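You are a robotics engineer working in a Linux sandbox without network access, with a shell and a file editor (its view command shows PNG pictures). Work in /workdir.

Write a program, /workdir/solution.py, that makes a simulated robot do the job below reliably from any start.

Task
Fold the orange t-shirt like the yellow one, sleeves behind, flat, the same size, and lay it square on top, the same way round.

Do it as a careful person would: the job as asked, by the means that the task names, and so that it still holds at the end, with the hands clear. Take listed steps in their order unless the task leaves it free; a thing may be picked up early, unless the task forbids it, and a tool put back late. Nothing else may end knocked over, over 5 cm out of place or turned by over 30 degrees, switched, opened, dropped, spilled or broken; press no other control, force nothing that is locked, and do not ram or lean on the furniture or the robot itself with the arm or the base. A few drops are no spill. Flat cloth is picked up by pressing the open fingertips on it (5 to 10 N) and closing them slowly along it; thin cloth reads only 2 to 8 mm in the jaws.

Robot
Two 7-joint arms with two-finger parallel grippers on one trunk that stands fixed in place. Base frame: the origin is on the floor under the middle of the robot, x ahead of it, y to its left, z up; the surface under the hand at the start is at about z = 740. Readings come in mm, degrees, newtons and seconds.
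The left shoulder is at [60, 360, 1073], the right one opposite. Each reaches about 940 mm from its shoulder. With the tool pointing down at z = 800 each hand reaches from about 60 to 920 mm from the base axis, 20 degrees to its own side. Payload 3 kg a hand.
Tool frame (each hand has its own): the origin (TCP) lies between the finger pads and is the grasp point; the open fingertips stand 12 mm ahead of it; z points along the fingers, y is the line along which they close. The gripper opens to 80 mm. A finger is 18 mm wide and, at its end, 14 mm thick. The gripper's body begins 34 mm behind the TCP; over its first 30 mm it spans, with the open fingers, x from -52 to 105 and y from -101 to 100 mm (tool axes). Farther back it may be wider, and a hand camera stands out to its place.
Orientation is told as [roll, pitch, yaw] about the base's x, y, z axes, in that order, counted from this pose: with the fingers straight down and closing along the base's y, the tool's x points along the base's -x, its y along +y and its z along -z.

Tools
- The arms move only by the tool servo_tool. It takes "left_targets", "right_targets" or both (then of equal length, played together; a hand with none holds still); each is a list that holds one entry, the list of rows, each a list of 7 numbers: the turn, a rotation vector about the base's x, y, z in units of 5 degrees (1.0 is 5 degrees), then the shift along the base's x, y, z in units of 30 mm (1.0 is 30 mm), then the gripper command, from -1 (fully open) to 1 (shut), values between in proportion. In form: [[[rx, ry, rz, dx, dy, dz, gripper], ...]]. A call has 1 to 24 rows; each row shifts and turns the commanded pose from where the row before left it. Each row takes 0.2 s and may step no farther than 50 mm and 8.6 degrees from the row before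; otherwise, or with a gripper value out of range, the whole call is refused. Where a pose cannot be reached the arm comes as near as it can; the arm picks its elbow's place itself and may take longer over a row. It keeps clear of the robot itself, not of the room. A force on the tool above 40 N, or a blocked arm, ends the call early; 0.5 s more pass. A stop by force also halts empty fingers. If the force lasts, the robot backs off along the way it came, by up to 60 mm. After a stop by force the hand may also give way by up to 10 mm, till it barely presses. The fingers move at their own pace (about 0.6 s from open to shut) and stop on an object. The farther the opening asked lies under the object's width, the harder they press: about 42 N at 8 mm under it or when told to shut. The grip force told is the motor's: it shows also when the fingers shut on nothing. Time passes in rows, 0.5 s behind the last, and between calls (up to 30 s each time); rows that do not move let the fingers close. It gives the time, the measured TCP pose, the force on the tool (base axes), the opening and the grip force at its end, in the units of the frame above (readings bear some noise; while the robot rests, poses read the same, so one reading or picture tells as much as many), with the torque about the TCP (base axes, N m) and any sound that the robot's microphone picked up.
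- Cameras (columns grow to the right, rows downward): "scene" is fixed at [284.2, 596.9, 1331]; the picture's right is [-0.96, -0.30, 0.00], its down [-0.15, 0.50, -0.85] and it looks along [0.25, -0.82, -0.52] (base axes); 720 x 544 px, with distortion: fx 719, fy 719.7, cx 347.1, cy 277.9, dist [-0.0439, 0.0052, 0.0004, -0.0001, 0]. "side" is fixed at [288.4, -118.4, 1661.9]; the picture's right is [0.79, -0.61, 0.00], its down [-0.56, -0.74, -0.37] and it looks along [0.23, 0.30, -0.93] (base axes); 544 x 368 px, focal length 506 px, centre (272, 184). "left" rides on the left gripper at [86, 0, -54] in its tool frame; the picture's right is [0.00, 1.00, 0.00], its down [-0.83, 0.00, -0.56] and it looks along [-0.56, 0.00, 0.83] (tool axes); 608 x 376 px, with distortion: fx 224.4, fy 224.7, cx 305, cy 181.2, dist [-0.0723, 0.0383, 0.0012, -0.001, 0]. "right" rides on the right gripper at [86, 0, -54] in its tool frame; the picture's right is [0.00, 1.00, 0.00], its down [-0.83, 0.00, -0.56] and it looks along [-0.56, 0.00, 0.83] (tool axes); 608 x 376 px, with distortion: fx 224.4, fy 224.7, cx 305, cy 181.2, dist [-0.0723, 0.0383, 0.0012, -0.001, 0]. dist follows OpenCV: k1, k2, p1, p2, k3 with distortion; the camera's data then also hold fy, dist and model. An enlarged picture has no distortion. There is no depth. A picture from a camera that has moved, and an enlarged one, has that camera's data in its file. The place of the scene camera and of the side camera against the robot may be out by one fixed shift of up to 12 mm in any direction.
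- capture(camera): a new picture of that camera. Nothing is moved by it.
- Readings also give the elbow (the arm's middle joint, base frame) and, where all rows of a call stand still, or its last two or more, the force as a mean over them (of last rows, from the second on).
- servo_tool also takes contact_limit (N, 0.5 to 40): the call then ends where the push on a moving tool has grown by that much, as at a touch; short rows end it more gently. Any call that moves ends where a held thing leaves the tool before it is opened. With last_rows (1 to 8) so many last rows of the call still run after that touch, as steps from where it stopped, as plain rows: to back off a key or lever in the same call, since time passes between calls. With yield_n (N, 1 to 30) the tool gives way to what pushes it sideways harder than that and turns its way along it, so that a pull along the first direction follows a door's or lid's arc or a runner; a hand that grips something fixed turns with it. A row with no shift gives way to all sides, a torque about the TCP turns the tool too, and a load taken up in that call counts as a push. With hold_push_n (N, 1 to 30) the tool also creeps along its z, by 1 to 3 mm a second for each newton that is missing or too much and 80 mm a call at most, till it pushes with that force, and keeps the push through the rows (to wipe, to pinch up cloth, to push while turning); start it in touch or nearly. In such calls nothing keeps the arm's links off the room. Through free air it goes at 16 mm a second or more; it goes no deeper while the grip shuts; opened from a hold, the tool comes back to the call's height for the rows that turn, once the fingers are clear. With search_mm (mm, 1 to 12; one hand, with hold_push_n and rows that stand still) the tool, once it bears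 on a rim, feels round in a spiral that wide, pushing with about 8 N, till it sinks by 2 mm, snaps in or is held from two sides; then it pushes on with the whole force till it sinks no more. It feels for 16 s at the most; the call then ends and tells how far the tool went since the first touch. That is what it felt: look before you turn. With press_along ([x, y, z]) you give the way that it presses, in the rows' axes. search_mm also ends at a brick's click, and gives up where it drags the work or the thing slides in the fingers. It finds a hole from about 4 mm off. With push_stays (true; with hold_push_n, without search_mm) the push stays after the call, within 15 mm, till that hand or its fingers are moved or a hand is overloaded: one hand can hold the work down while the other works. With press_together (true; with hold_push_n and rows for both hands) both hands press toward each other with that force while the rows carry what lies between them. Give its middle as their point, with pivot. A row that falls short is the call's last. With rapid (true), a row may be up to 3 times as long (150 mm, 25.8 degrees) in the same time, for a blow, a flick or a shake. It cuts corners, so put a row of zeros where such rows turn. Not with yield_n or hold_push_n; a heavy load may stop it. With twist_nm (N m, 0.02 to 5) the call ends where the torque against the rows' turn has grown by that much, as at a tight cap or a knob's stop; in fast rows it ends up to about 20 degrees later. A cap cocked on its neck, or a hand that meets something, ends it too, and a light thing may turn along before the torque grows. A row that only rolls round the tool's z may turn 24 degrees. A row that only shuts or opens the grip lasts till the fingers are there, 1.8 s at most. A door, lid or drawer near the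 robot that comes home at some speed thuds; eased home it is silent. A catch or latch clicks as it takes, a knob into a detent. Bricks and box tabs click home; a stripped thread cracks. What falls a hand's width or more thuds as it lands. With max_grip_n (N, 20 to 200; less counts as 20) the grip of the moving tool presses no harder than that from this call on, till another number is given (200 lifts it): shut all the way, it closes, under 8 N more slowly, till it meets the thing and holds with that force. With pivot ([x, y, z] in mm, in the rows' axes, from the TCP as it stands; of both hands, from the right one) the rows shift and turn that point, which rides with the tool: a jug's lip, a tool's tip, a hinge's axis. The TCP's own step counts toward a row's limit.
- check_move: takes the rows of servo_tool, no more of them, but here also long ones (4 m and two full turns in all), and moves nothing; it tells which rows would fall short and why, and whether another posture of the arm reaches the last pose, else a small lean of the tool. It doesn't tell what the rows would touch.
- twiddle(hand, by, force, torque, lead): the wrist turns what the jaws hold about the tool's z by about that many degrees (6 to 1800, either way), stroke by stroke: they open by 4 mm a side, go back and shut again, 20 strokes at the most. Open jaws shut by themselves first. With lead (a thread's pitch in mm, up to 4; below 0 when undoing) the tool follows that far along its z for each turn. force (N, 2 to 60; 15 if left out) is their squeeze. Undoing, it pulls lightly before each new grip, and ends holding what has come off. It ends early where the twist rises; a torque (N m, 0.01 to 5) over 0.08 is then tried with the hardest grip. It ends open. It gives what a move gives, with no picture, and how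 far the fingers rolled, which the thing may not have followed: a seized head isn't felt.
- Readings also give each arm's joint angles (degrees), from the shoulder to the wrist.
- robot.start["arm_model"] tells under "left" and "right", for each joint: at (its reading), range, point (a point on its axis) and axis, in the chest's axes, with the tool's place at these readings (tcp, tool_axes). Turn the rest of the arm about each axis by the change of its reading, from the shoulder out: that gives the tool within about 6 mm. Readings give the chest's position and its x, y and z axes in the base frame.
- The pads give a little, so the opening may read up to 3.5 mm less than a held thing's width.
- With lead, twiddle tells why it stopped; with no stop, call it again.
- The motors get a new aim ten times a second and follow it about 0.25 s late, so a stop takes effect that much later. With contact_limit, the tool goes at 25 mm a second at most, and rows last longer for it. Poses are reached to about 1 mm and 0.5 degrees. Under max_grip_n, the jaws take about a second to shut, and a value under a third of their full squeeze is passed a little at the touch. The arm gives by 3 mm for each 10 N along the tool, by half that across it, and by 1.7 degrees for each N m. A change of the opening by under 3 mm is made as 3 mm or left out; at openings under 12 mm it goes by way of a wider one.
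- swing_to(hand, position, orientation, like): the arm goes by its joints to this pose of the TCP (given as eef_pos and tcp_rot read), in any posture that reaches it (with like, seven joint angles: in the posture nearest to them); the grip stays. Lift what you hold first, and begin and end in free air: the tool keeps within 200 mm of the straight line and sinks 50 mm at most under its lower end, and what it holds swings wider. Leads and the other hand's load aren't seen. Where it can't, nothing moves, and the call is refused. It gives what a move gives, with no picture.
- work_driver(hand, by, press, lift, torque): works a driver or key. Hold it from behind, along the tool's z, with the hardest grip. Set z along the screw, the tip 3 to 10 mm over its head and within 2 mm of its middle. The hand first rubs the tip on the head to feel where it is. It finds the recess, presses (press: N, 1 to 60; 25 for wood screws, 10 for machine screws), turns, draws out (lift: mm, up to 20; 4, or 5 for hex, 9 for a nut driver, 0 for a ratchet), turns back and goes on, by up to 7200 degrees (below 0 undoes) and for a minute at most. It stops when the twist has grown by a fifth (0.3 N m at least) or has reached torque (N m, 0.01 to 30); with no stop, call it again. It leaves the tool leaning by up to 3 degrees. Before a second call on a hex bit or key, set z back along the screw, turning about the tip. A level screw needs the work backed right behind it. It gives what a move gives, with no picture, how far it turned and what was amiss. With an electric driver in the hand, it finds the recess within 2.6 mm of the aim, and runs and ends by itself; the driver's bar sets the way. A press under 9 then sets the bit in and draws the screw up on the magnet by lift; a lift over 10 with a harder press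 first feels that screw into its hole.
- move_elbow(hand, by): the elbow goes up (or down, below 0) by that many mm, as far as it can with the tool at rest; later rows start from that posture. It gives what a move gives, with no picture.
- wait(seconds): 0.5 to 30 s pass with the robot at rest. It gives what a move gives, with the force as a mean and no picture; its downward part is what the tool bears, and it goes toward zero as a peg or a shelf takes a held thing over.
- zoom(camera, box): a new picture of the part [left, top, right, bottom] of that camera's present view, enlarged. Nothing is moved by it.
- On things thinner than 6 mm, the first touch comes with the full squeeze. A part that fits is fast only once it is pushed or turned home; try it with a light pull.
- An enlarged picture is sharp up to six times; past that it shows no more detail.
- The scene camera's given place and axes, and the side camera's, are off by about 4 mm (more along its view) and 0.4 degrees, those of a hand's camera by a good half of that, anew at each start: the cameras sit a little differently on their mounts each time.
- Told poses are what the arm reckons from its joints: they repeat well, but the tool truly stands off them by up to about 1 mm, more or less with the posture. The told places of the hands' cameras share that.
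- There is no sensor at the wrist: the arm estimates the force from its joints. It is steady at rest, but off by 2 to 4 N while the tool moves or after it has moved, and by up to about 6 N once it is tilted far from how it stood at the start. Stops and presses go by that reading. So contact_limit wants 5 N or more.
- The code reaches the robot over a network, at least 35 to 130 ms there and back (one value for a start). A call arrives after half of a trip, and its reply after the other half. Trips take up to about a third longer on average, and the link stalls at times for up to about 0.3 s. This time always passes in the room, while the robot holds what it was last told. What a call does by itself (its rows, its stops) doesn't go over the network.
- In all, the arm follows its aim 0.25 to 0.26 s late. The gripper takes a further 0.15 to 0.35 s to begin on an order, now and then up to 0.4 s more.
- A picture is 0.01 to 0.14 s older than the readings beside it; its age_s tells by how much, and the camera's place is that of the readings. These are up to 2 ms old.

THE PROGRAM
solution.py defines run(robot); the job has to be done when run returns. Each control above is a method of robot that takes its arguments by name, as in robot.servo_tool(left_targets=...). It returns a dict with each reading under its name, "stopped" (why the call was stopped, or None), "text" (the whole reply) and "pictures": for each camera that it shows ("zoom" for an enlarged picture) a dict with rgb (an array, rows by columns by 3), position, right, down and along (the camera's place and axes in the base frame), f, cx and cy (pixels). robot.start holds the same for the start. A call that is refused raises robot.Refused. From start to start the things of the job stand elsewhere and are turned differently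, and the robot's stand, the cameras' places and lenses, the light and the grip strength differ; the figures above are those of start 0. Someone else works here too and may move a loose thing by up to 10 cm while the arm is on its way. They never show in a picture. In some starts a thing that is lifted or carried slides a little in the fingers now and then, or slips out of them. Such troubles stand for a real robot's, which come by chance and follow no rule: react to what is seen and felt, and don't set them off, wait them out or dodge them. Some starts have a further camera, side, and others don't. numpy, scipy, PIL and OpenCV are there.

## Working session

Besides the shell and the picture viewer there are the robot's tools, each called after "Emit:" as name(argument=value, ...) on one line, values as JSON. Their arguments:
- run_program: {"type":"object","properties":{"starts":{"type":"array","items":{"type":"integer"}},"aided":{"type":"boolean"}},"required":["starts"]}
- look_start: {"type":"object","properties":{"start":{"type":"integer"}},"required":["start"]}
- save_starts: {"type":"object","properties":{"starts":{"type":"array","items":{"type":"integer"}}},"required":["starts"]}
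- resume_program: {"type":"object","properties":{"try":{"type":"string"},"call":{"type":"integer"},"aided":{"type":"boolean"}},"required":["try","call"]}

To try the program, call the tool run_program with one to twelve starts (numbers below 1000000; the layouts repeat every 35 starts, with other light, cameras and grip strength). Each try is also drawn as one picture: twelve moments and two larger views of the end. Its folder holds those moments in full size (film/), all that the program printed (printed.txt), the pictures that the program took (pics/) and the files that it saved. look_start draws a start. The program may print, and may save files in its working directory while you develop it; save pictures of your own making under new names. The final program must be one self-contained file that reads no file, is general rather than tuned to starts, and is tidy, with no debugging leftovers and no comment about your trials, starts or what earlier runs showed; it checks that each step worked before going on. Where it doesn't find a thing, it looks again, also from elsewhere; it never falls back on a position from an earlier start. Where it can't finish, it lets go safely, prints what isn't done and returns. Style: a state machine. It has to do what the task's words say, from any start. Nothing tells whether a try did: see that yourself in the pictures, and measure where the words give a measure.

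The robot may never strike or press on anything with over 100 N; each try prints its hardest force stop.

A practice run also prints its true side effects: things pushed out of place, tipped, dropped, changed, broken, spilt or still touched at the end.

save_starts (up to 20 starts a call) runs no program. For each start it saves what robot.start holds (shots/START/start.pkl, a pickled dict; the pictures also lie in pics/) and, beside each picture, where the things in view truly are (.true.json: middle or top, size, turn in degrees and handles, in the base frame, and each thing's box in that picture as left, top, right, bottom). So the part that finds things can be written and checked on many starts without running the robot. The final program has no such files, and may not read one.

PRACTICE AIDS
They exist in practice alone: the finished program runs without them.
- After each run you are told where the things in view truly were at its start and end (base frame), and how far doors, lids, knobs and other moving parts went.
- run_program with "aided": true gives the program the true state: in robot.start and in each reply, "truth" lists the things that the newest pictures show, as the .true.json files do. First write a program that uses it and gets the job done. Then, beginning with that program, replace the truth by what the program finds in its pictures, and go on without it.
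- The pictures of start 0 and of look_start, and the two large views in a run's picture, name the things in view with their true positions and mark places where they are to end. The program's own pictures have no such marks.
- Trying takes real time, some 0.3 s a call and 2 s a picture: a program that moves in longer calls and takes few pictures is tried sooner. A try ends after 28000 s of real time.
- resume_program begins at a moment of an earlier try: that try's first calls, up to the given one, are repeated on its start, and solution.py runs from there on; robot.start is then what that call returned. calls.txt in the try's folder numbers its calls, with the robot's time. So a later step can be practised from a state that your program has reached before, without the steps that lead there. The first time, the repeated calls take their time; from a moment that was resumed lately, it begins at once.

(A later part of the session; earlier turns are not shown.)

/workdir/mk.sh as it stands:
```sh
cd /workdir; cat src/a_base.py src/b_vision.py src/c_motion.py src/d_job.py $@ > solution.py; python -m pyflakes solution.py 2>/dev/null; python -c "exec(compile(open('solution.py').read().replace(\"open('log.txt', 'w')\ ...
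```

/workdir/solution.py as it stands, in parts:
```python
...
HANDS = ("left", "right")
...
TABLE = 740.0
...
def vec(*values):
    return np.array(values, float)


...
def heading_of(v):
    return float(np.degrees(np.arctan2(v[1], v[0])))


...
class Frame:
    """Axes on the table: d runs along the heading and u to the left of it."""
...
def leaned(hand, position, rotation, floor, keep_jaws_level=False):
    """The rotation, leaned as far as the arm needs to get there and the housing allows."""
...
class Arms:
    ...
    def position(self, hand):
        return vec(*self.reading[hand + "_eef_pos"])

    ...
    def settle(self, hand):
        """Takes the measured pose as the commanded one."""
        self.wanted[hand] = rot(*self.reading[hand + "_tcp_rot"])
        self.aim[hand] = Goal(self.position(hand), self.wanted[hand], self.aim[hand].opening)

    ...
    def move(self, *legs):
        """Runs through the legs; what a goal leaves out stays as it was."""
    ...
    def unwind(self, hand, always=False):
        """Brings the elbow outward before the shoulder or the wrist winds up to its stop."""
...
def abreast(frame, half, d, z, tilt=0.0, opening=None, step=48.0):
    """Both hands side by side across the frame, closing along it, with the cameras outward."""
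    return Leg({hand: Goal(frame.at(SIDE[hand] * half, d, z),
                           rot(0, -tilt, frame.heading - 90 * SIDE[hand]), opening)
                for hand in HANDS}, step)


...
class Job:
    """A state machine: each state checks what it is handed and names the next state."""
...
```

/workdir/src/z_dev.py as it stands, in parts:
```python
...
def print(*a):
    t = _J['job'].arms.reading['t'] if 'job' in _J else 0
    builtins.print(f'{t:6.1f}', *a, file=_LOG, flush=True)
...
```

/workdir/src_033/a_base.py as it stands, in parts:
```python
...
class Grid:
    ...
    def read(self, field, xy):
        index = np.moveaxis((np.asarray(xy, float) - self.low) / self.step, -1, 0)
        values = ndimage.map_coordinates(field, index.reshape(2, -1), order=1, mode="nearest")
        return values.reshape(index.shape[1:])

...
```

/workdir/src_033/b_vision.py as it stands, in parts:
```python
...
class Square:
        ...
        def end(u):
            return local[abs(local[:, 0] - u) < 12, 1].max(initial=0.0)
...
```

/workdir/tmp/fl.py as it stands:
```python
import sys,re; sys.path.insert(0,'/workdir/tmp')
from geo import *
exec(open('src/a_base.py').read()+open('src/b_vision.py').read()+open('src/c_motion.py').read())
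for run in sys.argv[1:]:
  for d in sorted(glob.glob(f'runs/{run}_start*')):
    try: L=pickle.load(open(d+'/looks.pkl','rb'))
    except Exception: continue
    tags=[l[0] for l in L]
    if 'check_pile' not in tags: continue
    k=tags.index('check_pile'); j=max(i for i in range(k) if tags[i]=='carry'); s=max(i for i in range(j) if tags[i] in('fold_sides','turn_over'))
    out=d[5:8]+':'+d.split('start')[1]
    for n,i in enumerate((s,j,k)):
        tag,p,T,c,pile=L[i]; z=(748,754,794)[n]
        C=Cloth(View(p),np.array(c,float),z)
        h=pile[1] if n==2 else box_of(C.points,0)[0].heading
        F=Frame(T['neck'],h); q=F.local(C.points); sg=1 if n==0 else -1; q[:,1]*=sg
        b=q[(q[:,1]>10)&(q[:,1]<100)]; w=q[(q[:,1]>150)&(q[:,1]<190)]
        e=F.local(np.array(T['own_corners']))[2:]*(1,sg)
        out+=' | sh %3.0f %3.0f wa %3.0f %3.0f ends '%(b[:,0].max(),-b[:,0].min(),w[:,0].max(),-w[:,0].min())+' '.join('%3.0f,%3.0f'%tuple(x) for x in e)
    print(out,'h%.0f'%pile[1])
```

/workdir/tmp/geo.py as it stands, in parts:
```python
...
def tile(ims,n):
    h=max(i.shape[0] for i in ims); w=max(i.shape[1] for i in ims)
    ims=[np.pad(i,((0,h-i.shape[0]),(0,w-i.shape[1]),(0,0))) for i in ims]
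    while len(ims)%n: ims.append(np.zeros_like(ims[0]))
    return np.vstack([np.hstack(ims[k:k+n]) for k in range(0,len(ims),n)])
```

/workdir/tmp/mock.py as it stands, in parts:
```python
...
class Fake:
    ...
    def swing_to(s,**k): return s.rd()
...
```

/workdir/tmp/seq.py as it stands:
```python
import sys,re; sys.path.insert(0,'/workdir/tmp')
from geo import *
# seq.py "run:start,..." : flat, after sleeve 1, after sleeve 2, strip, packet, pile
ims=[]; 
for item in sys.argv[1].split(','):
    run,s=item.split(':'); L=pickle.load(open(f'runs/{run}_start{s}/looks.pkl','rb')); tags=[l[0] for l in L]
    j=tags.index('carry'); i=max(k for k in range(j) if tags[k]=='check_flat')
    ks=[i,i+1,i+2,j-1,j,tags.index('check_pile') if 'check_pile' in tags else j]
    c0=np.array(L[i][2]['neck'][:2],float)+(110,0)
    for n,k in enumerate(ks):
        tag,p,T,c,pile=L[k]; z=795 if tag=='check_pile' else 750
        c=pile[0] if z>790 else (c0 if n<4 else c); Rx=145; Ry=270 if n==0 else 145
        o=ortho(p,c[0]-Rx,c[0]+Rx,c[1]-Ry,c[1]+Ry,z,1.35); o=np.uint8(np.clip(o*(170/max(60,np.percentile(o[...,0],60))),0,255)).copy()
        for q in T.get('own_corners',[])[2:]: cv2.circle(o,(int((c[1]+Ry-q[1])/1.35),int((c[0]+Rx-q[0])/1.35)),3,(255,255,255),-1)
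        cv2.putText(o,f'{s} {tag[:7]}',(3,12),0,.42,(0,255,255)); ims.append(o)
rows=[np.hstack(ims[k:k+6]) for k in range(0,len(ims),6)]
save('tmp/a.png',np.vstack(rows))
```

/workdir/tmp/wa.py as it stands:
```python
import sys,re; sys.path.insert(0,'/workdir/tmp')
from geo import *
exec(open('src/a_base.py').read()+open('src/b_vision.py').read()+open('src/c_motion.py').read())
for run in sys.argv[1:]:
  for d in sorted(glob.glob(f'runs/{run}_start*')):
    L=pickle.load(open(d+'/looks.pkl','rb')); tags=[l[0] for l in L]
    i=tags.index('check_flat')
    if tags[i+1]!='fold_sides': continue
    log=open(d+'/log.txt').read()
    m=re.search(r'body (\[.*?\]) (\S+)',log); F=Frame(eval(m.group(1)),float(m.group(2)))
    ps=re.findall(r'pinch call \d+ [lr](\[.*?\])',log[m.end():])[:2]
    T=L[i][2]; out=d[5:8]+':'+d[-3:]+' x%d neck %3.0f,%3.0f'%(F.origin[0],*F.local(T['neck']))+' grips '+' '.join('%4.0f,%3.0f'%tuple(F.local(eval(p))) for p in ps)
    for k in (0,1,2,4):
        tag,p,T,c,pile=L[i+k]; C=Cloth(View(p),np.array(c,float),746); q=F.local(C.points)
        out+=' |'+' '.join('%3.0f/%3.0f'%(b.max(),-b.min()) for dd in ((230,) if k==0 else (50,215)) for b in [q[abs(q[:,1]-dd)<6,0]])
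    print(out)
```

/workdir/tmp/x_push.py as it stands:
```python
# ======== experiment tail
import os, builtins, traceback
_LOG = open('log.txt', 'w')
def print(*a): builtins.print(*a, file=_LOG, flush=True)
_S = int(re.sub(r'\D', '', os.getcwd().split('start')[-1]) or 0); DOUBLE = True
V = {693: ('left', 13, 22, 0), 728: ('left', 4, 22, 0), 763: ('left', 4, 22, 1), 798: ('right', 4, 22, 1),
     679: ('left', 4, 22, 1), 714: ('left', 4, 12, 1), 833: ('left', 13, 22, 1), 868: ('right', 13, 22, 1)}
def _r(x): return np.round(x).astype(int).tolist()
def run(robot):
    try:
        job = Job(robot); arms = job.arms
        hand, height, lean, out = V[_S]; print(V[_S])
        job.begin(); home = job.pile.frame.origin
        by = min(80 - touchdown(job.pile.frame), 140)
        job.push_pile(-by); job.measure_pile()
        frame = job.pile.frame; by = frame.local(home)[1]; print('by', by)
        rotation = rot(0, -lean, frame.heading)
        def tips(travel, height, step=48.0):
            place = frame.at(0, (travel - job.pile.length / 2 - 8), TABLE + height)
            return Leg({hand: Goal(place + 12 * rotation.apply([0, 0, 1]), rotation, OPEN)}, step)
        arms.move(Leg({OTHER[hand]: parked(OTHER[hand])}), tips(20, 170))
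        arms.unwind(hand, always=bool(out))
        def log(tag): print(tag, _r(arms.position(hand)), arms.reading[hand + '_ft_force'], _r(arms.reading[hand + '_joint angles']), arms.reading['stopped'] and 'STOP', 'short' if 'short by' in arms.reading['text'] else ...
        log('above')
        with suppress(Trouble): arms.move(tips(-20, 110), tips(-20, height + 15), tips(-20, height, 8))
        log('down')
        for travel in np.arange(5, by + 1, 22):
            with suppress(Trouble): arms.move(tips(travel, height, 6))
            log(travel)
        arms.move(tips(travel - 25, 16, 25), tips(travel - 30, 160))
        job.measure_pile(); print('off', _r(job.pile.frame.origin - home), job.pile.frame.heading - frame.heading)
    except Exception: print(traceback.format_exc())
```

View /workdir/tmp/a.png

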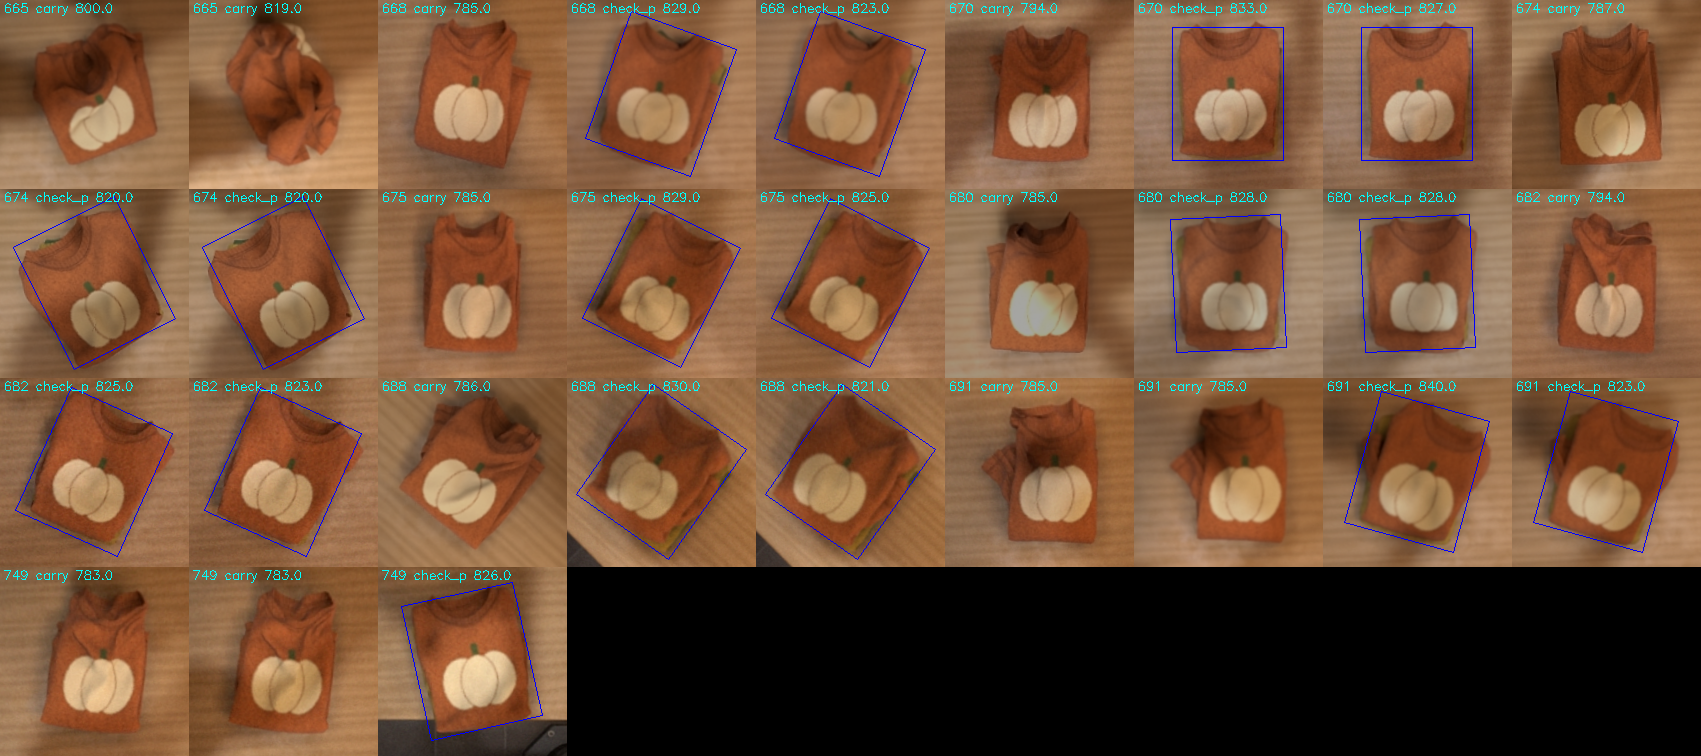

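```bash
cd /workdir && python - <<'E'
import sys,glob; sys.path.insert(0,'tmp')
from geo import *
ims=[]
for s in (668,670,675,680,682,691):
    for t in 'ab':
        im=cv2.imread(f'runs/035_start{s}/side_{t}.png')
        ims.append(cv2.resize(im[130:290,190:420],None,fx=2,fy=2))
cv2.imwrite('tmp/b.png',tile(ims,4))
E
grep -v '^ \{2,\}\(File\|[~^a-z]\)' runs/035_start665/log.txt | awk '/state: turn_over/{p=1} p' | sed -E "s/approached as far as the arm can//; s/\(1 is at the shoulder\)//" | cut -c1-300 | head -5; grep -v '!!' runs/035_start685/log.txt | grep -E 'body|state|trouble|held' | cut -c1-230| head -24; grep '!!' runs/035_start674/log.txt | sed -E "s/approached as far as the arm can//; s/\(1 is at the shoulder\)//" | cut -c1-300 | head -4;  python tmp/lk.py 035 draw_flat,check_flat 6 2.2 330 "" "[685]"
```

```text
 165.0 state: turn_over
 175.9   held pinch ([357, 28, 758], [1.1, 0.9, 7.5]) ([381, -116, 756], [-0.9, -0.5, 6.2]) [[743.0, 68.0, 761.0], [748.0, 16.0, 756.0], [478.0, -28.0, 757.0], [438.0, -73.0, 767.0]]
 175.9   pinch call 95 l[357, 28, 758] F7.5 w4.0 q[31, 29, 21, 134, 128, 4, -160] r[381, -116, 756] F6.2 w3.1 q[-15, 34, 50, 149, 63, -1, -136]
 175.9 !! 96 ['left hand out of reach, : row 11 (row 11: joint 6, 7 at its end ; short by 31.0 mm and 1.0 degre'] ([485, 48, 909], [-16, 39, 58, 108, 154, -33, -209]) ([540, -82, 910], [-27, 22, 53, 131, 15, 31, -90])
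 179.9 !! 97 ['left hand out of reach, : row 1 (row 1: joint 6, 7 at its end ; short by 25.0 mm and 1.0 degrees'] ([495, 50, 908], [-16, 40, 58, 107, 153, -33, -209]) ([559, -77, 910], [-24, 24, 50, 127, 12, 32, -88])
   0.0 state: begin
  25.4 state: pick_up
  42.4 state: take_corner
  56.2 state: lay_out
  59.5   held lay_out ([454, 353, 1069], [-0.5, -2.1, 1.6]) ([377, -95, 1070], [1.3, 1.1, -0.4]) [[459.0, 376.0, 1070.0], [389.0, 147.0, 893.0], [376.0, -99.0, 1052.0], [429.0, 229.0, 768.0]]
  63.9 state: draw_flat
  82.8   held pinch ([512, 124, 754], [1.3, 1.3, 8.8]) ([640, -138, 756], [0.3, -0.7, 6.4]) [[811.0, 310.0, 742.0], [584.0, 107.0, 750.0], [704.0, -151.0, 752.0], [499.0, 210.0, 751.0]]
  87.8   held draw ([916, 189, 1190], [-0.7, -0.6, 0.0]) ([915, -108, 1191], [2.1, 0.4, 3.1]) [[962.0, 220.0, 831.0], [951.0, -76.0, 821.0], [942.0, -110.0, 1118.0], [916.0, 250.0, 1136.0]]
  92.8 state: check_flat
  95.7   body [474, 43] 3.3 [2.4 4.7 7.1] collar 22.2 plan [470, 40] 0.0
 107.0   held pinch ([544, 193, 754], [0.1, 0.9, 7.3]) ([550, -99, 755], [-0.3, -0.1, 4.3]) [[881.0, 238.0, 742.0], [899.0, -75.0, 752.0], [595.0, -154.0, 755.0], [568.0, 241.0, 747.0]]
 112.0   held draw ([915, 188, 1189], [-0.8, -0.7, -0.7]) ([915, -108, 1191], [2.1, -1.2, 2.6]) [[948.0, 197.0, 836.0], [952.0, -85.0, 835.0], [944.0, -128.0, 1132.0], [917.0, 236.0, 1126.0]]
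 117.1 state: check_flat
 120.7   body [465, 43] 1.4 [2.6 5.2 9.3] collar 29.7 plan [470, 40] 0.0
 130.4   held pinch ([538, 190, 754], [1.0, -0.6, 6.9]) ([537, -102, 754], [2.8, -0.8, 8.6]) [[877.0, 218.0, 742.0], [883.0, -97.0, 752.0], [581.0, -166.0, 754.0], [572.0, 238.0, 749.0]]
 135.9   held draw ([915, 188, 1188], [-1.0, -1.1, 0.3]) ([915, -108, 1191], [2.4, -3.1, 1.9]) [[987.0, 190.0, 844.0], [963.0, -101.0, 842.0], [939.0, -157.0, 1123.0], [925.0, 230.0, 1127.0]]
 141.2 state: check_flat
 144.9   body [462, 34] 2.1 [2.4 4.4 6.8] collar 29.4 plan [470, 40] 0.0
 155.3   held pinch ([533, 181, 754], [0.6, -2.0, 6.6]) ([536, -109, 754], [-0.2, -0.7, 8.9]) [[873.0, 218.0, 743.0], [881.0, -99.0, 753.0], [585.0, -178.0, 753.0], [564.0, 238.0, 748.0]]
 160.2   held draw ([914, 188, 1188], [-0.3, -1.6, 0.9]) ([915, -108, 1192], [1.8, -0.3, 3.2]) [[973.0, 198.0, 840.0], [968.0, -101.0, 842.0], [931.0, -159.0, 1119.0], [918.0, 233.0, 1125.0]]
 165.9 state: check_flat
 172.4   body [461, 36] 2.1 [1.9 3.5 7.7] collar 27.5 plan [470, 40] 0.0
 182.3   held pinch ([540, 183, 754], [1.6, -0.7, 7.1]) ([534, -107, 755], [3.2, -1.8, 7.6]) [[873.0, 221.0, 744.0], [882.0, -97.0, 753.0], [585.0, -172.0, 757.0], [567.0, 242.0, 748.0]]
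 187.8   held draw ([916, 188, 1188], [-0.3, -1.3, -1.3]) ([914, -107, 1192], [-0.5, 0.5, 2.9]) [[997.0, 199.0, 851.0], [979.0, -91.0, 843.0], [937.0, -165.0, 1125.0], [922.0, 225.0, 1121.0]]
 118.9 !! 71 ['stopped in row 1 (left hand): the force on the tool passed its limit at 40 N (the readings are from after the stop); the commanded pose is now the mea'] ([318, 236, 755], [34, 19, -21, 166, -56, -9, 77]) ([601, -481, 948], [-44, 12, 32, 125, -9, 45, -7])
 119.7 !! 72 ['left hand out of reach, : row 3 (row 3: joint 4 at its end ; short by 40.0 mm and 1.0 degrees)'] ([318, 236, 801], [-22, 2, 43, 174, -16, 6, 44]) ([603, -482, 947], [-44, 12, 32, 125, -9, 45, -6])
 122.3 !! 73 ['left hand out of reach, : row 1 (row 1: joint 4 at its end ; short by 41.0 mm and 1.0 degrees)'] ([319, 236, 802], [-28, 2, 48, 174, -16, 6, 44]) ([602, -482, 947], [-44, 12, 32, 125, -9, 45, -7])
 123.2 !! 74 ['left hand out of reach, : row 1 (row 1: joint 4 at its end ; short by 41.0 mm and 1.0 degrees)'] ([319, 236, 803], [-35, 2, 55, 174, -16, 6, 44]) ([602, -481, 948], [-44, 12, 32, 125, -9, 45, -6])Traceback (most recent call last):
  File "/workdir/tmp/lk.py", line 4, in <module>
    run=sys.argv[1]; tags=sys.argv[2].split(','); n=int(sys.argv[3]); res=float(sys.argv[4]); R=float(sys.argv[5]); sl=eval('slice('+sys.argv[6]+')') if len(sys.argv)>6 else slice(None)
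                                                                                                                       ~~~~^^^^^^^^^^^^^^^^^^^^^^^^^^
  File "<string>", line 1, in <module>
TypeError: slice expected at least 1 argument, got 0
```

View /workdir/tmp/b.png

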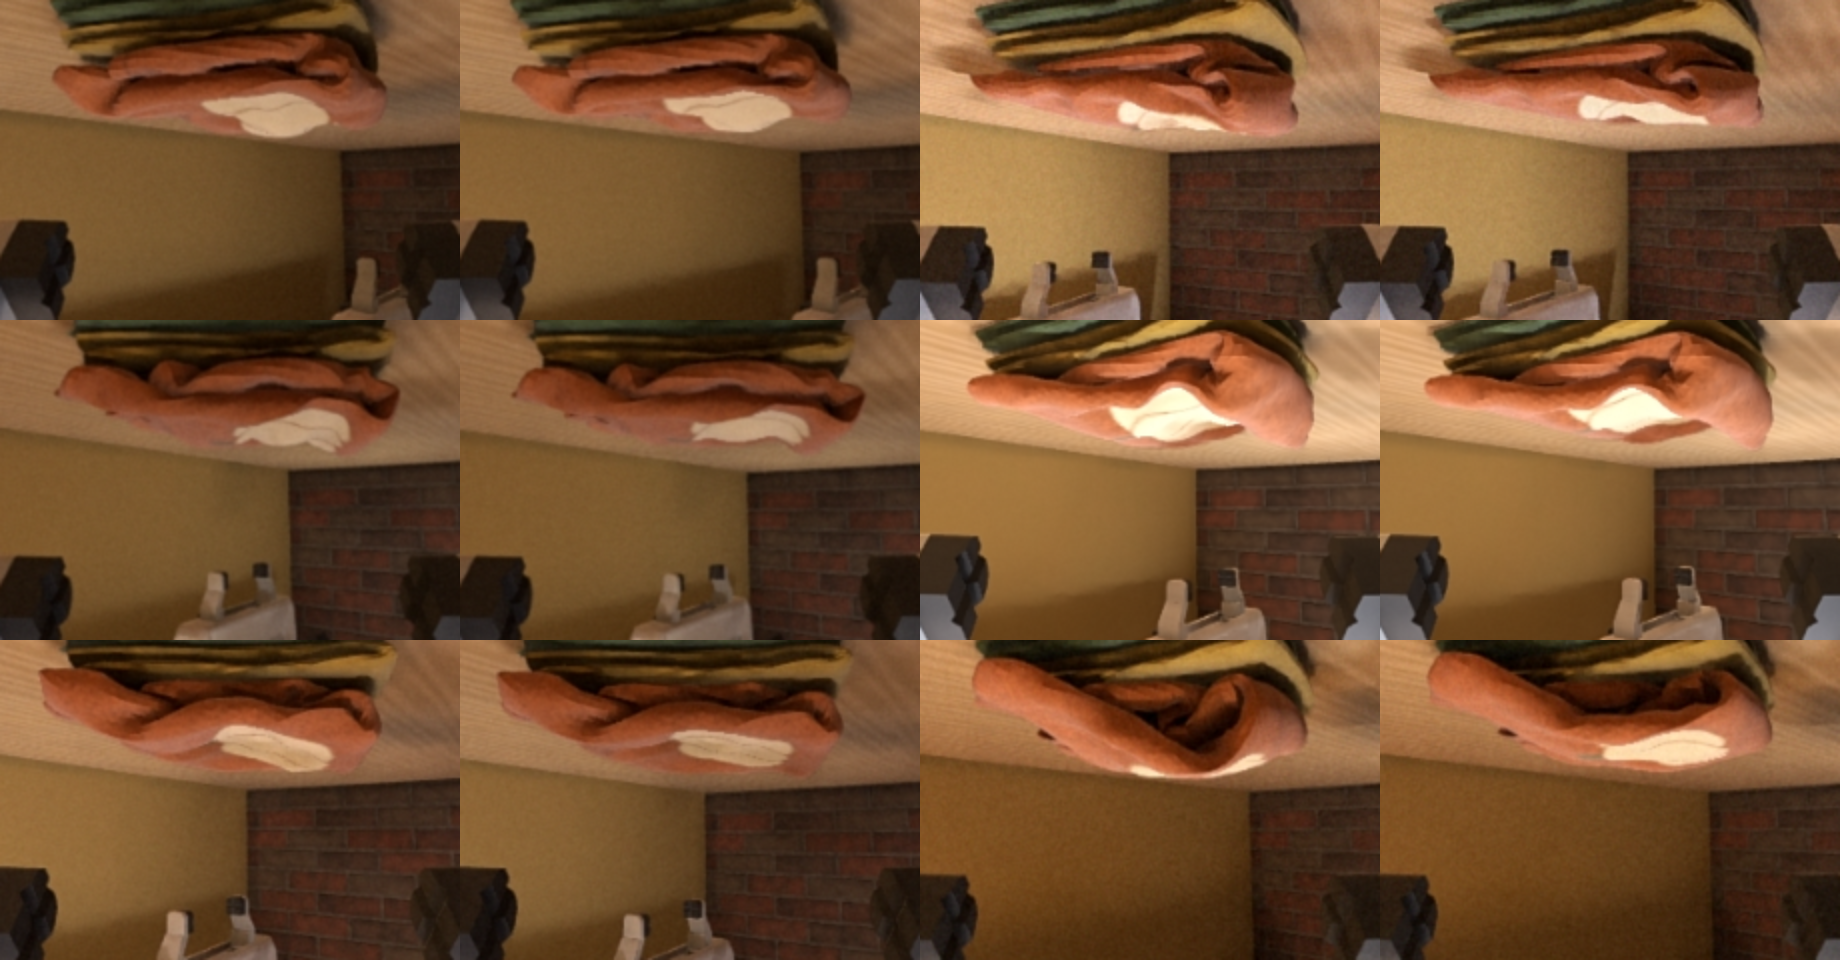

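View /workdir/tmp/a.png

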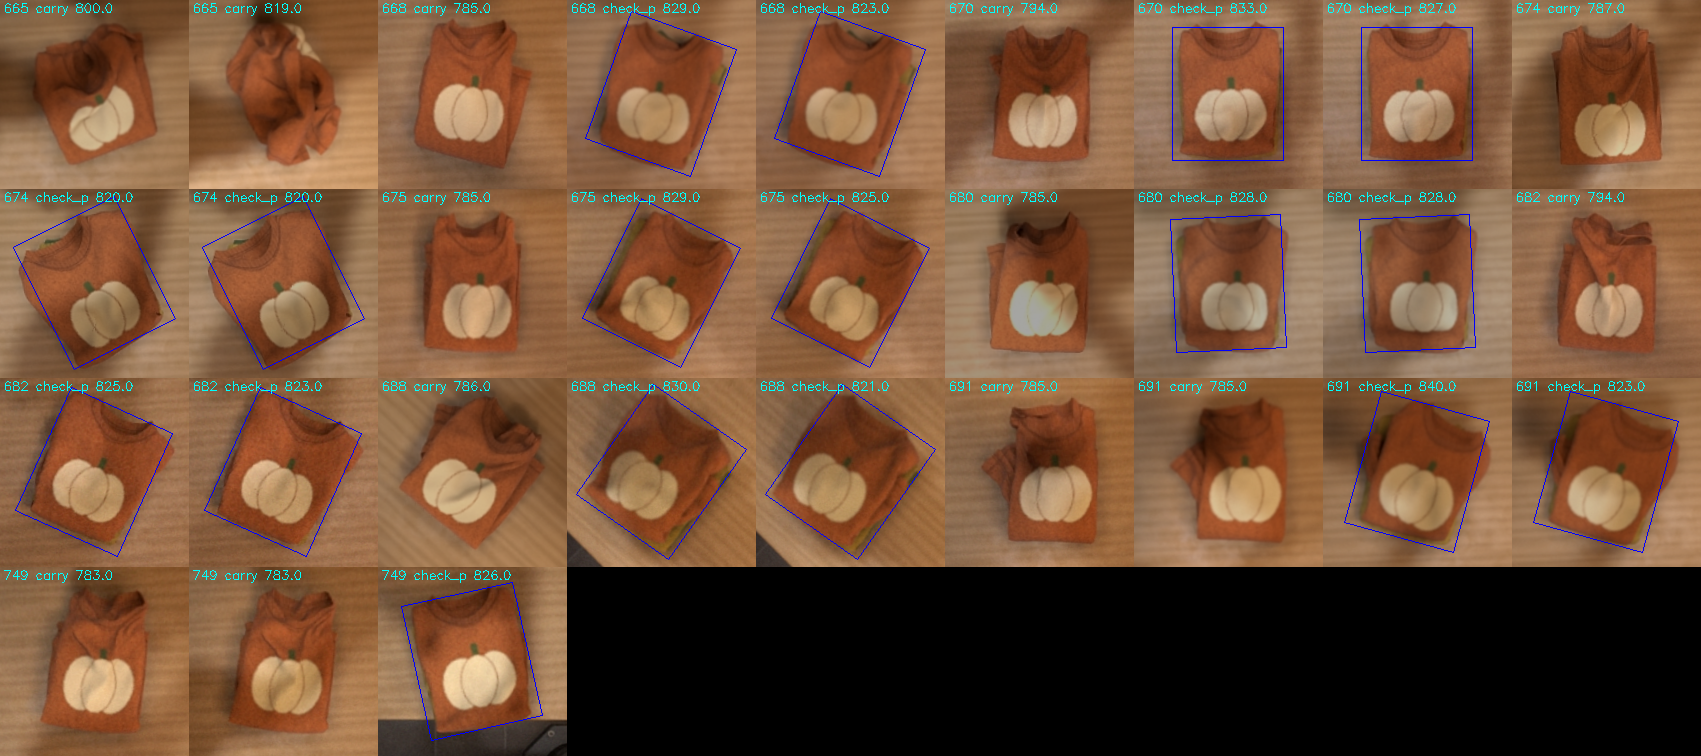

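```bash
cd /workdir && python tmp/fl.py 035 | cut -c1-200; python tmp/wa.py 035 | cut -c1-220; python tmp/lk.py 035 draw_flat,check_flat 6 2.2 330 "0,9" "[685]"; cp tmp/a.png tmp/b.png; python tmp/seq.py 035:674,035:682,035:688,035:691
```

```text
035:668 | sh  90  66 wa  92  63 ends   3,151 -45, 95 | sh  65 112 wa  57 111 ends   3,125  44,137 | sh  88 105 wa  62 100 ends   8, 73  61,121 h-20
035:670 | sh  73  84 wa  68  86 ends -26,136 -43, 95 | sh  92  78 wa  84  78 ends -41, 85  51, 78 | sh  78  90 wa  74  82 ends -39, 94  21, 77 h0
035:674 | sh  72  84 wa  70  86 ends  17,152 -65,106 | sh  89  84 wa  89  84 ends  32,132 -23, 62 | sh  91 123 wa  72 105 ends  -6, 58 -42, 84 h27
035:675 | sh  70  76 wa  66  80 ends -20,144 -49, 95 | sh  87  75 wa  85  73 ends   1, 91  82, 97 | sh  81  85 wa  85  78 ends  -6,102  62, 95 h-27
035:680 | sh  76  79 wa  73  81 ends  -9,150 -32,107 | sh  98  70 wa  94  68 ends   9, 90  49,115 | sh  96  85 wa 100  63 ends  12, 88  48,107 h3
035:682 | sh  71  88 wa  71  84 ends  -9,143 -45, 87 | sh  87  75 wa  87  76 ends -40, 65  81, 58 | sh  96 106 wa  89  82 ends -47, 54  75, 48 h-24
035:688 | sh  70  89 wa  62  97 ends -14,153  29,140 | sh 113  91 wa  80  90 ends  -8, 96  88,122 | sh  85 115 wa  71  99 ends  -5, 93  68,101 h-35
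035:691 | sh  70  81 wa  66  73 ends  -4,138 -64, 92 | sh 107  85 wa  65  83 ends  -2,125 -53, 78 | sh 135  82 wa  99  51 ends  43, 75  -8, 62 h-16
035:749 | sh  81  74 wa  85  69 ends  -4,153 -50, 97 | sh  87  71 wa  90  70 ends -23,111  77,110 | sh  93  91 wa  83  83 ends -46,110  72, 80 h13
035:665 x338 neck   2, 19 grips -200,153  209,125 |154/158 |148/ 88 147/ 78 | 80/ 75  74/ 76 | 79/ 75  74/ 76
035:668 x370 neck  -7, 24 grips -195,164  202,116 |155/156 |133/ 85 148/ 77 | 89/ 69  73/ 68 | 88/ 67  83/ 74
035:670 x246 neck   2, 12 grips -196,145  200, 96 |159/159 |157/ 85 155/ 81 | 86/ 70  74/ 72 | 80/ 72  74/ 80
035:674 x248 neck  -4, 12 grips -201,152  220,100 |158/160 |157/ 91 151/ 80 |187/ 75 160/ 74 | 86/ 66  75/ 81
035:675 x253 neck  -4, 10 grips -210,152  208,115 |156/160 |153/ 83 143/ 75 | 79/ 67  69/ 65 | 76/ 68  70/ 78
035:680 x376 neck  -3, 17 grips -200,153  203,138 |152/158 |159/ 77 155/ 73 | 87/ 67  77/ 71 | 84/ 66  80/ 76
035:682 x337 neck   5, 26 grips -201,158  216,118 |157/155 |132/ 94 151/ 85 | 84/ 78  73/ 77 | 80/ 78  73/ 83
035:688 x419 neck  -1, 18 grips -192,162  174,172 |152/158 |123/ 89 149/ 83 | 90/ 74  71/ 73 | 83/ 72  77/ 83
035:691 x497 neck  -1, 16 grips -195,161  197,123 |158/158 |151/ 89 151/ 81 | 78/ 72  68/ 68 | 78/ 72  68/ 70
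035:749 x392 neck  -6, 15 grips -201,160  218,114 |155/159 |167/ 88 149/ 84 | 85/ 73  70/ 74 | 81/ 72  79/ 78
035:903 x498 neck   4, 16 grips -198,151  217,123 |157/155 |141/ 87 153/ 77 | 73/ 77  69/ 71 | 71/ 77  69/ 71
```

View /workdir/tmp/b.png

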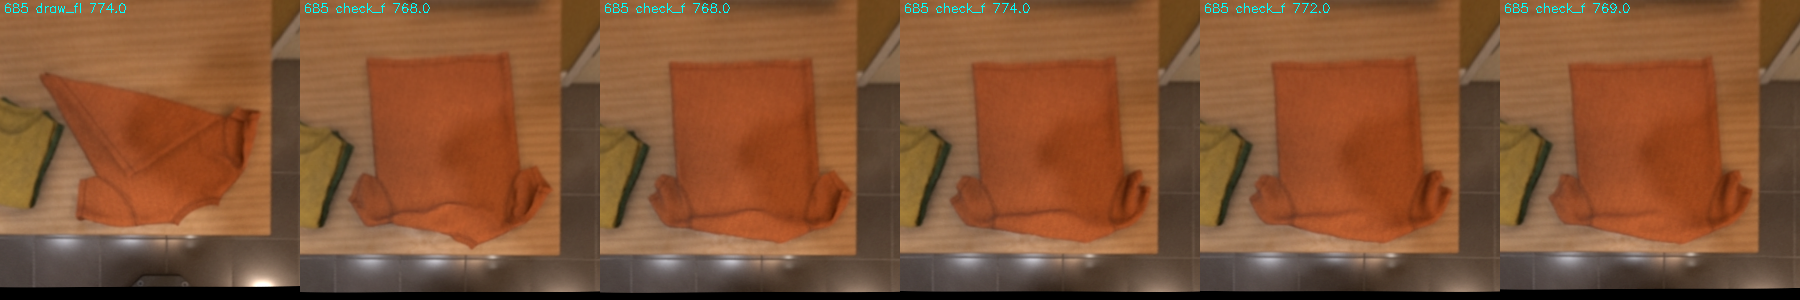

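View /workdir/tmp/a.png

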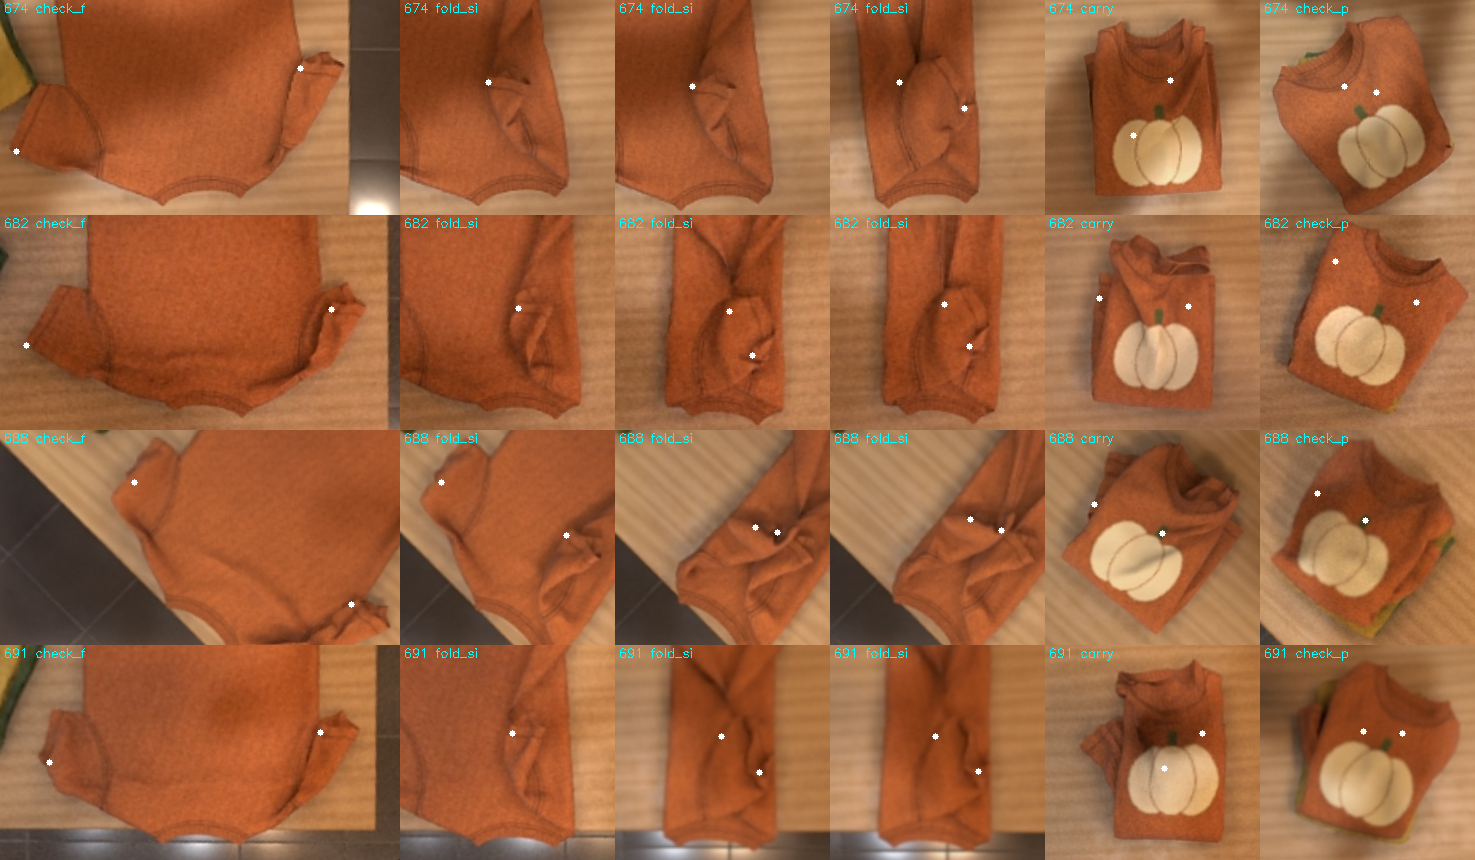

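```bash
cd /workdir && python - <<'E'
import glob,re
rows=[]
for f in sorted(glob.glob('runs/03[1-5]_*/log.txt')+glob.glob('runs/029_*/log.txt')):
    t=open(f).read()
    for m in re.finditer(r'state: turn_over\n(.*?)(?=state:|\Z)',t,re.S):
        b=m.group(1); p=re.search(r'pinch call \d+ l(\[.*?\]) F\S+ w\S+ q(\[.*?\]) r(\[.*?\]) F\S+ w\S+ q(\[.*?\])',b)
        if not p: continue
        l,ql,r,qr=map(eval,p.groups())
        after=b[p.end():]; ev=re.findall(r"!! \d+ \['(.{0,28}).*?(joint [\d, ]+ at|force|blocked|held)",after)
        if l[0]<480: rows.append((l[0],f[5:17].replace('_start',':'),l[:2],ql,r[:2],qr,len(ev),ev[0] if ev else ''))
for r in sorted(rows): print(*r[1:])
E
```

```text
031:565 [245, 141] [33, 18, 0, 162, -80, 1, 22] [243, 4] [11, 42, 48, 158, 26, -32, -69] 0 
033:635 [255, 130] [33, 19, 10, 171, -6, -15, -40] [259, -10] [5, 42, 50, 159, 26, -29, -74] 0 
031:569 [256, 98] [39, 18, 14, 153, 147, 15, -177] [276, -44] [-9, 46, 58, 160, 37, -26, -98] 0 
029:530 [258, 156] [10, 19, 18, 162, -84, 7, 23] [261, 10] [34, 31, 15, 155, -22, -22, -24] 0 
032:616 [258, 45] [40, 22, 18, 145, 148, 10, -178] [274, -96] [14, 23, 34, 150, 131, 8, -181] 0 
035:674 [258, 88] [40, 20, 14, 151, 146, 15, -178] [269, -56] [-13, 50, 59, 161, 38, -31, -101] 0 
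029:534 [262, 103] [35, 20, 17, 151, 142, 11, -177] [274, -49] [-3, 41, 54, 161, 34, -26, -89] 0 
033:639 [262, 89] [36, 20, 17, 151, 144, 13, -178] [277, -55] [-10, 44, 56, 162, 31, -27, -92] 0 
033:651 [264, 44] [14, 34, 33, 164, 2, -32, -46] [280, -96] [13, 24, 34, 149, 129, 8, -182] 0 
031:565 [265, 144] [48, 18, -12, 169, -34, -10, -18] [264, 5] [4, 45, 53, 155, 34, -29, -82] 1 ('stopped in row 5 (left hand)', 'held')
032:626 [267, -12] [4, 47, 56, 153, 41, -30, -88] [266, -152] [15, 20, 11, 160, -88, 3, 24] 0 
033:635 [267, 152] [39, 17, 1, 171, -11, -10, -42] [262, 13] [13, 40, 45, 156, 23, -29, -64] 1 ('stopped in row 3 (left hand)', 'held')
032:619 [268, 30] [-4, 48, 57, 159, 37, -32, -89] [268, -113] [20, 20, 28, 152, 139, 11, -183] 0 
029:538 [269, 90] [24, 23, 27, 149, 135, 7, -179] [259, -58] [33, 29, 10, 165, -22, -31, -25] 0 
033:640 [273, 83] [29, 21, 23, 150, 134, 12, -175] [266, -62] [-6, 43, 52, 165, 22, -33, -77] 0 
033:643 [274, 85] [29, 21, 22, 150, 133, 12, -174] [268, -59] [-7, 45, 54, 164, 27, -33, -82] 0 
029:533 [275, 126] [21, 20, 25, 153, 134, 10, -179] [274, -25] [8, 37, 45, 159, 22, -25, -69] 0 
035:670 [276, 148] [19, 20, 23, 171, 9, -14, -60] [269, 10] [8, 43, 49, 155, 29, -29, -75] 0 
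031:568 [277, 129] [23, 18, 23, 154, 135, 14, -179] [285, -16] [1, 42, 50, 157, 25, -26, -79] 0 
032:611 [277, -98] [28, 39, 36, 142, 23, -17, -61] [271, -243] [-8, 15, 32, 166, 115, 17, -180] 0 
032:626 [283, -8] [4, 43, 52, 153, 34, -25, -84] [274, -150] [14, 21, 32, 170, 26, -15, -69] 0 
035:675 [285, 71] [-16, 50, 59, 162, 37, -33, -100] [276, -71] [28, 23, 24, 146, 140, 10, -179] 0 
031:573 [292, 104] [29, 20, 18, 150, 140, 13, -175] [315, -38] [-1, 36, 38, 157, -7, -17, -62] 0 
032:605 [302, 71] [15, 26, 34, 145, 124, 6, -175] [283, -70] [-3, 40, 44, 165, 12, -33, -65] 0 
032:601 [317, -35] [21, 35, 22, 146, -31, -16, -26] [307, -178] [20, 20, 22, 153, 127, 4, -172] 0 
031:560 [333, 40] [-10, 47, 57, 153, 42, -29, -92] [352, -101] [-23, 46, 62, 149, 75, -17, -148] 0 
033:630 [348, 44] [-13, 48, 59, 151, 49, -26, -104] [361, -98] [4, 28, 37, 144, 100, 4, -158] 0 
035:665 [357, 28] [31, 29, 21, 134, 128, 4, -160] [381, -116] [-15, 34, 50, 149, 63, -1, -136] 26 ('left hand out of reach, appr', 'joint 6, 7 at')
029:552 [366, 84] [7, 30, 38, 140, 107, -2, -159] [367, -68] [-8, 37, 49, 152, 38, -14, -96] 0 
031:587 [368, 74] [11, 29, 33, 141, 106, 4, -156] [369, -68] [-15, 43, 56, 150, 50, -18, -112] 0 
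035:682 [375, 75] [-15, 41, 55, 150, 52, -13, -116] [370, -70] [13, 30, 32, 138, 116, 3, -164] 0 
033:647 [377, 89] [12, 27, 30, 142, 101, 7, -154] [372, -54] [-14, 46, 59, 146, 61, -20, -121] 0 
031:562 [392, -207] [43, 46, 18, 114, 17, 1, -50] [398, -352] [-11, 18, 9, 155, 66, 24, -159] 0 
032:599 [407, 10] [-2, 44, 51, 135, 71, -16, -122] [425, -130] [9, 26, 23, 143, 76, 13, -142] 0 
029:539 [408, 207] [9, 21, 16, 150, 79, 16, -150] [395, 58] [21, 37, 28, 137, 10, -7, -54] 0 
032:610 [408, 74] [-13, 40, 51, 146, 52, -10, -115] [404, -71] [-5, 37, 47, 139, 84, -5, -142] 0 
033:645 [408, 82] [15, 28, 26, 140, 90, 8, -144] [402, -61] [-9, 39, 50, 143, 62, -9, -120] 26 ('left hand out of reach, appr', 'joint 6, 7 at')
032:596 [409, 22] [0, 41, 48, 136, 74, -11, -126] [416, -124] [12, 25, 22, 143, 85, 13, -146] 0 
035:680 [410, 75] [-12, 38, 50, 145, 53, -7, -118] [402, -64] [11, 31, 33, 137, 98, 3, -149] 0 
031:574 [411, 187] [18, 21, 8, 148, 84, 20, -152] [397, 42] [13, 39, 37, 138, 29, -10, -75] 0 
033:637 [411, 85] [27, 26, 13, 140, 95, 14, -144] [414, -62] [-7, 38, 47, 143, 56, -6, -117] 0 
029:527 [412, -204] [42, 46, 16, 111, 8, 6, -44] [415, -352] [-17, 20, 17, 153, 61, 19, -154] 0 
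035:668 [415, 35] [16, 31, 27, 136, 73, 8, -132] [390, -107] [10, 28, 30, 141, 113, 5, -159] 0 
033:633 [416, 26] [18, 31, 27, 135, 75, 7, -131] [402, -120] [-1, 30, 37, 141, 104, 2, -157] 0 
032:598 [417, 27] [12, 33, 32, 135, 74, 4, -130] [407, -116] [-9, 35, 45, 139, 104, -3, -162] 0 
035:749 [430, 140] [17, 25, 13, 142, 78, 18, -146] [410, -3] [2, 41, 44, 140, 41, -14, -90] 0 
031:583 [471, 135] [-12, 33, 33, 137, 18, 22, -122] [393, 12] [28, 36, 22, 145, 18, -24, -32] 0 
```

```bash
cd /workdir && python - <<'E'
import glob,re
rows=[]
for f in sorted(glob.glob('runs/03[1-5]_*/log.txt')+glob.glob('runs/029_*/log.txt')):
    t=open(f).read()
    for m in re.finditer(r'state: turn_over\n(.*?)(?=state:|\Z)',t,re.S):
        b=m.group(1); p=re.search(r'pinch call \d+ l(\[.*?\]) F\S+ w\S+ q(\[.*?\]) r(\[.*?\]) F\S+ w\S+ q(\[.*?\])',b)
        if not p: continue
        l,ql,r,qr=map(eval,p.groups())
        if l[0]<440 and (max(ql[4],qr[4])>70 or len(rows)%3==0):
            for pull in ((0,70) if l[0]>340 else (0,)): rows.append((int(f[14:17]),l[:2],ql,r[:2],qr,pull))
print(len(rows))
open('tmp/x_arc.py','w').write('CASES = '+repr(rows)+'''
import os, builtins, traceback
_LOG = open('log.txt', 'w')
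def print(*a): builtins.print(*a, file=_LOG, flush=True)
_S = int(re.sub(r'\\D', '', os.getcwd().split('start')[-1]) or 0)
def _r(x): return np.round(x).astype(int).tolist()
def run(robot):
    job = Job(robot); arms = job.arms
    for name, l, ql, r, qr, pull in CASES[(_S - 938) // 35::12]:
        frame = Frame((vec(*l) + r) / 2, heading_of(vec(*l) - r) - 90)
        for top in (25, 38):
            try:
                for hand in HANDS: arms.unwind(hand)
                arms.move(abreast(frame, 170, 430 - frame.origin[0], TABLE + 200, 25, 40))
                for hand, q in zip(HANDS, (ql, qr)):
                    g = abreast(frame, 110, 0, TABLE + 70, 25).goals[hand]
                    rr = leaned(hand, g.position, g.rotation, TABLE)
                    arms.reading = robot.swing_to(hand=hand, position=g.position.tolist(), orientation=rr.as_euler('xyz', degrees=True).tolist(), like=q); arms.settle(hand)
                arms.move(abreast(frame, 68, 0, TABLE + 19, 25))
                q0 = [_r(arms.reading[h + '_joint angles'])[4:6] for h in HANDS]
                radius = (377 + min(pull, 24)) / 2
                legs = [abreast(frame, 68, -pull, TABLE + 40, min(top, 32), None, 40)] if pull else []
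                legs += [abreast(frame, 68, -pull + radius * (1 - np.cos(a)), TABLE + 25 + 0.8 * radius * np.sin(a) + 10 * a / np.pi, s, None, 49) for a, s in ((np.pi / 3, top), (2 * np.pi / 3, top))]
                legs += [abreast(frame, 68, -pull + radius * 1.7, TABLE + 110, (top + 25) / 2, None, 49)]
                t0 = arms.reading['t']; note = ''
                try: arms.move(*legs)
                except Trouble as e: note = 'FAIL ' + str(e)[:40]
                print(name, pull, top, q0, [_r(arms.reading[h + '_joint angles'])[4:6] for h in HANDS], round(arms.reading['t'] - t0, 1), note)
            except Exception as e: print(name, pull, top, 'setup', str(e)[:80])
''')
E
sh mk.sh tmp/x_arc.py && python -c "import ast;ast.parse(open('solution.py').read())"
```

```text
57
```

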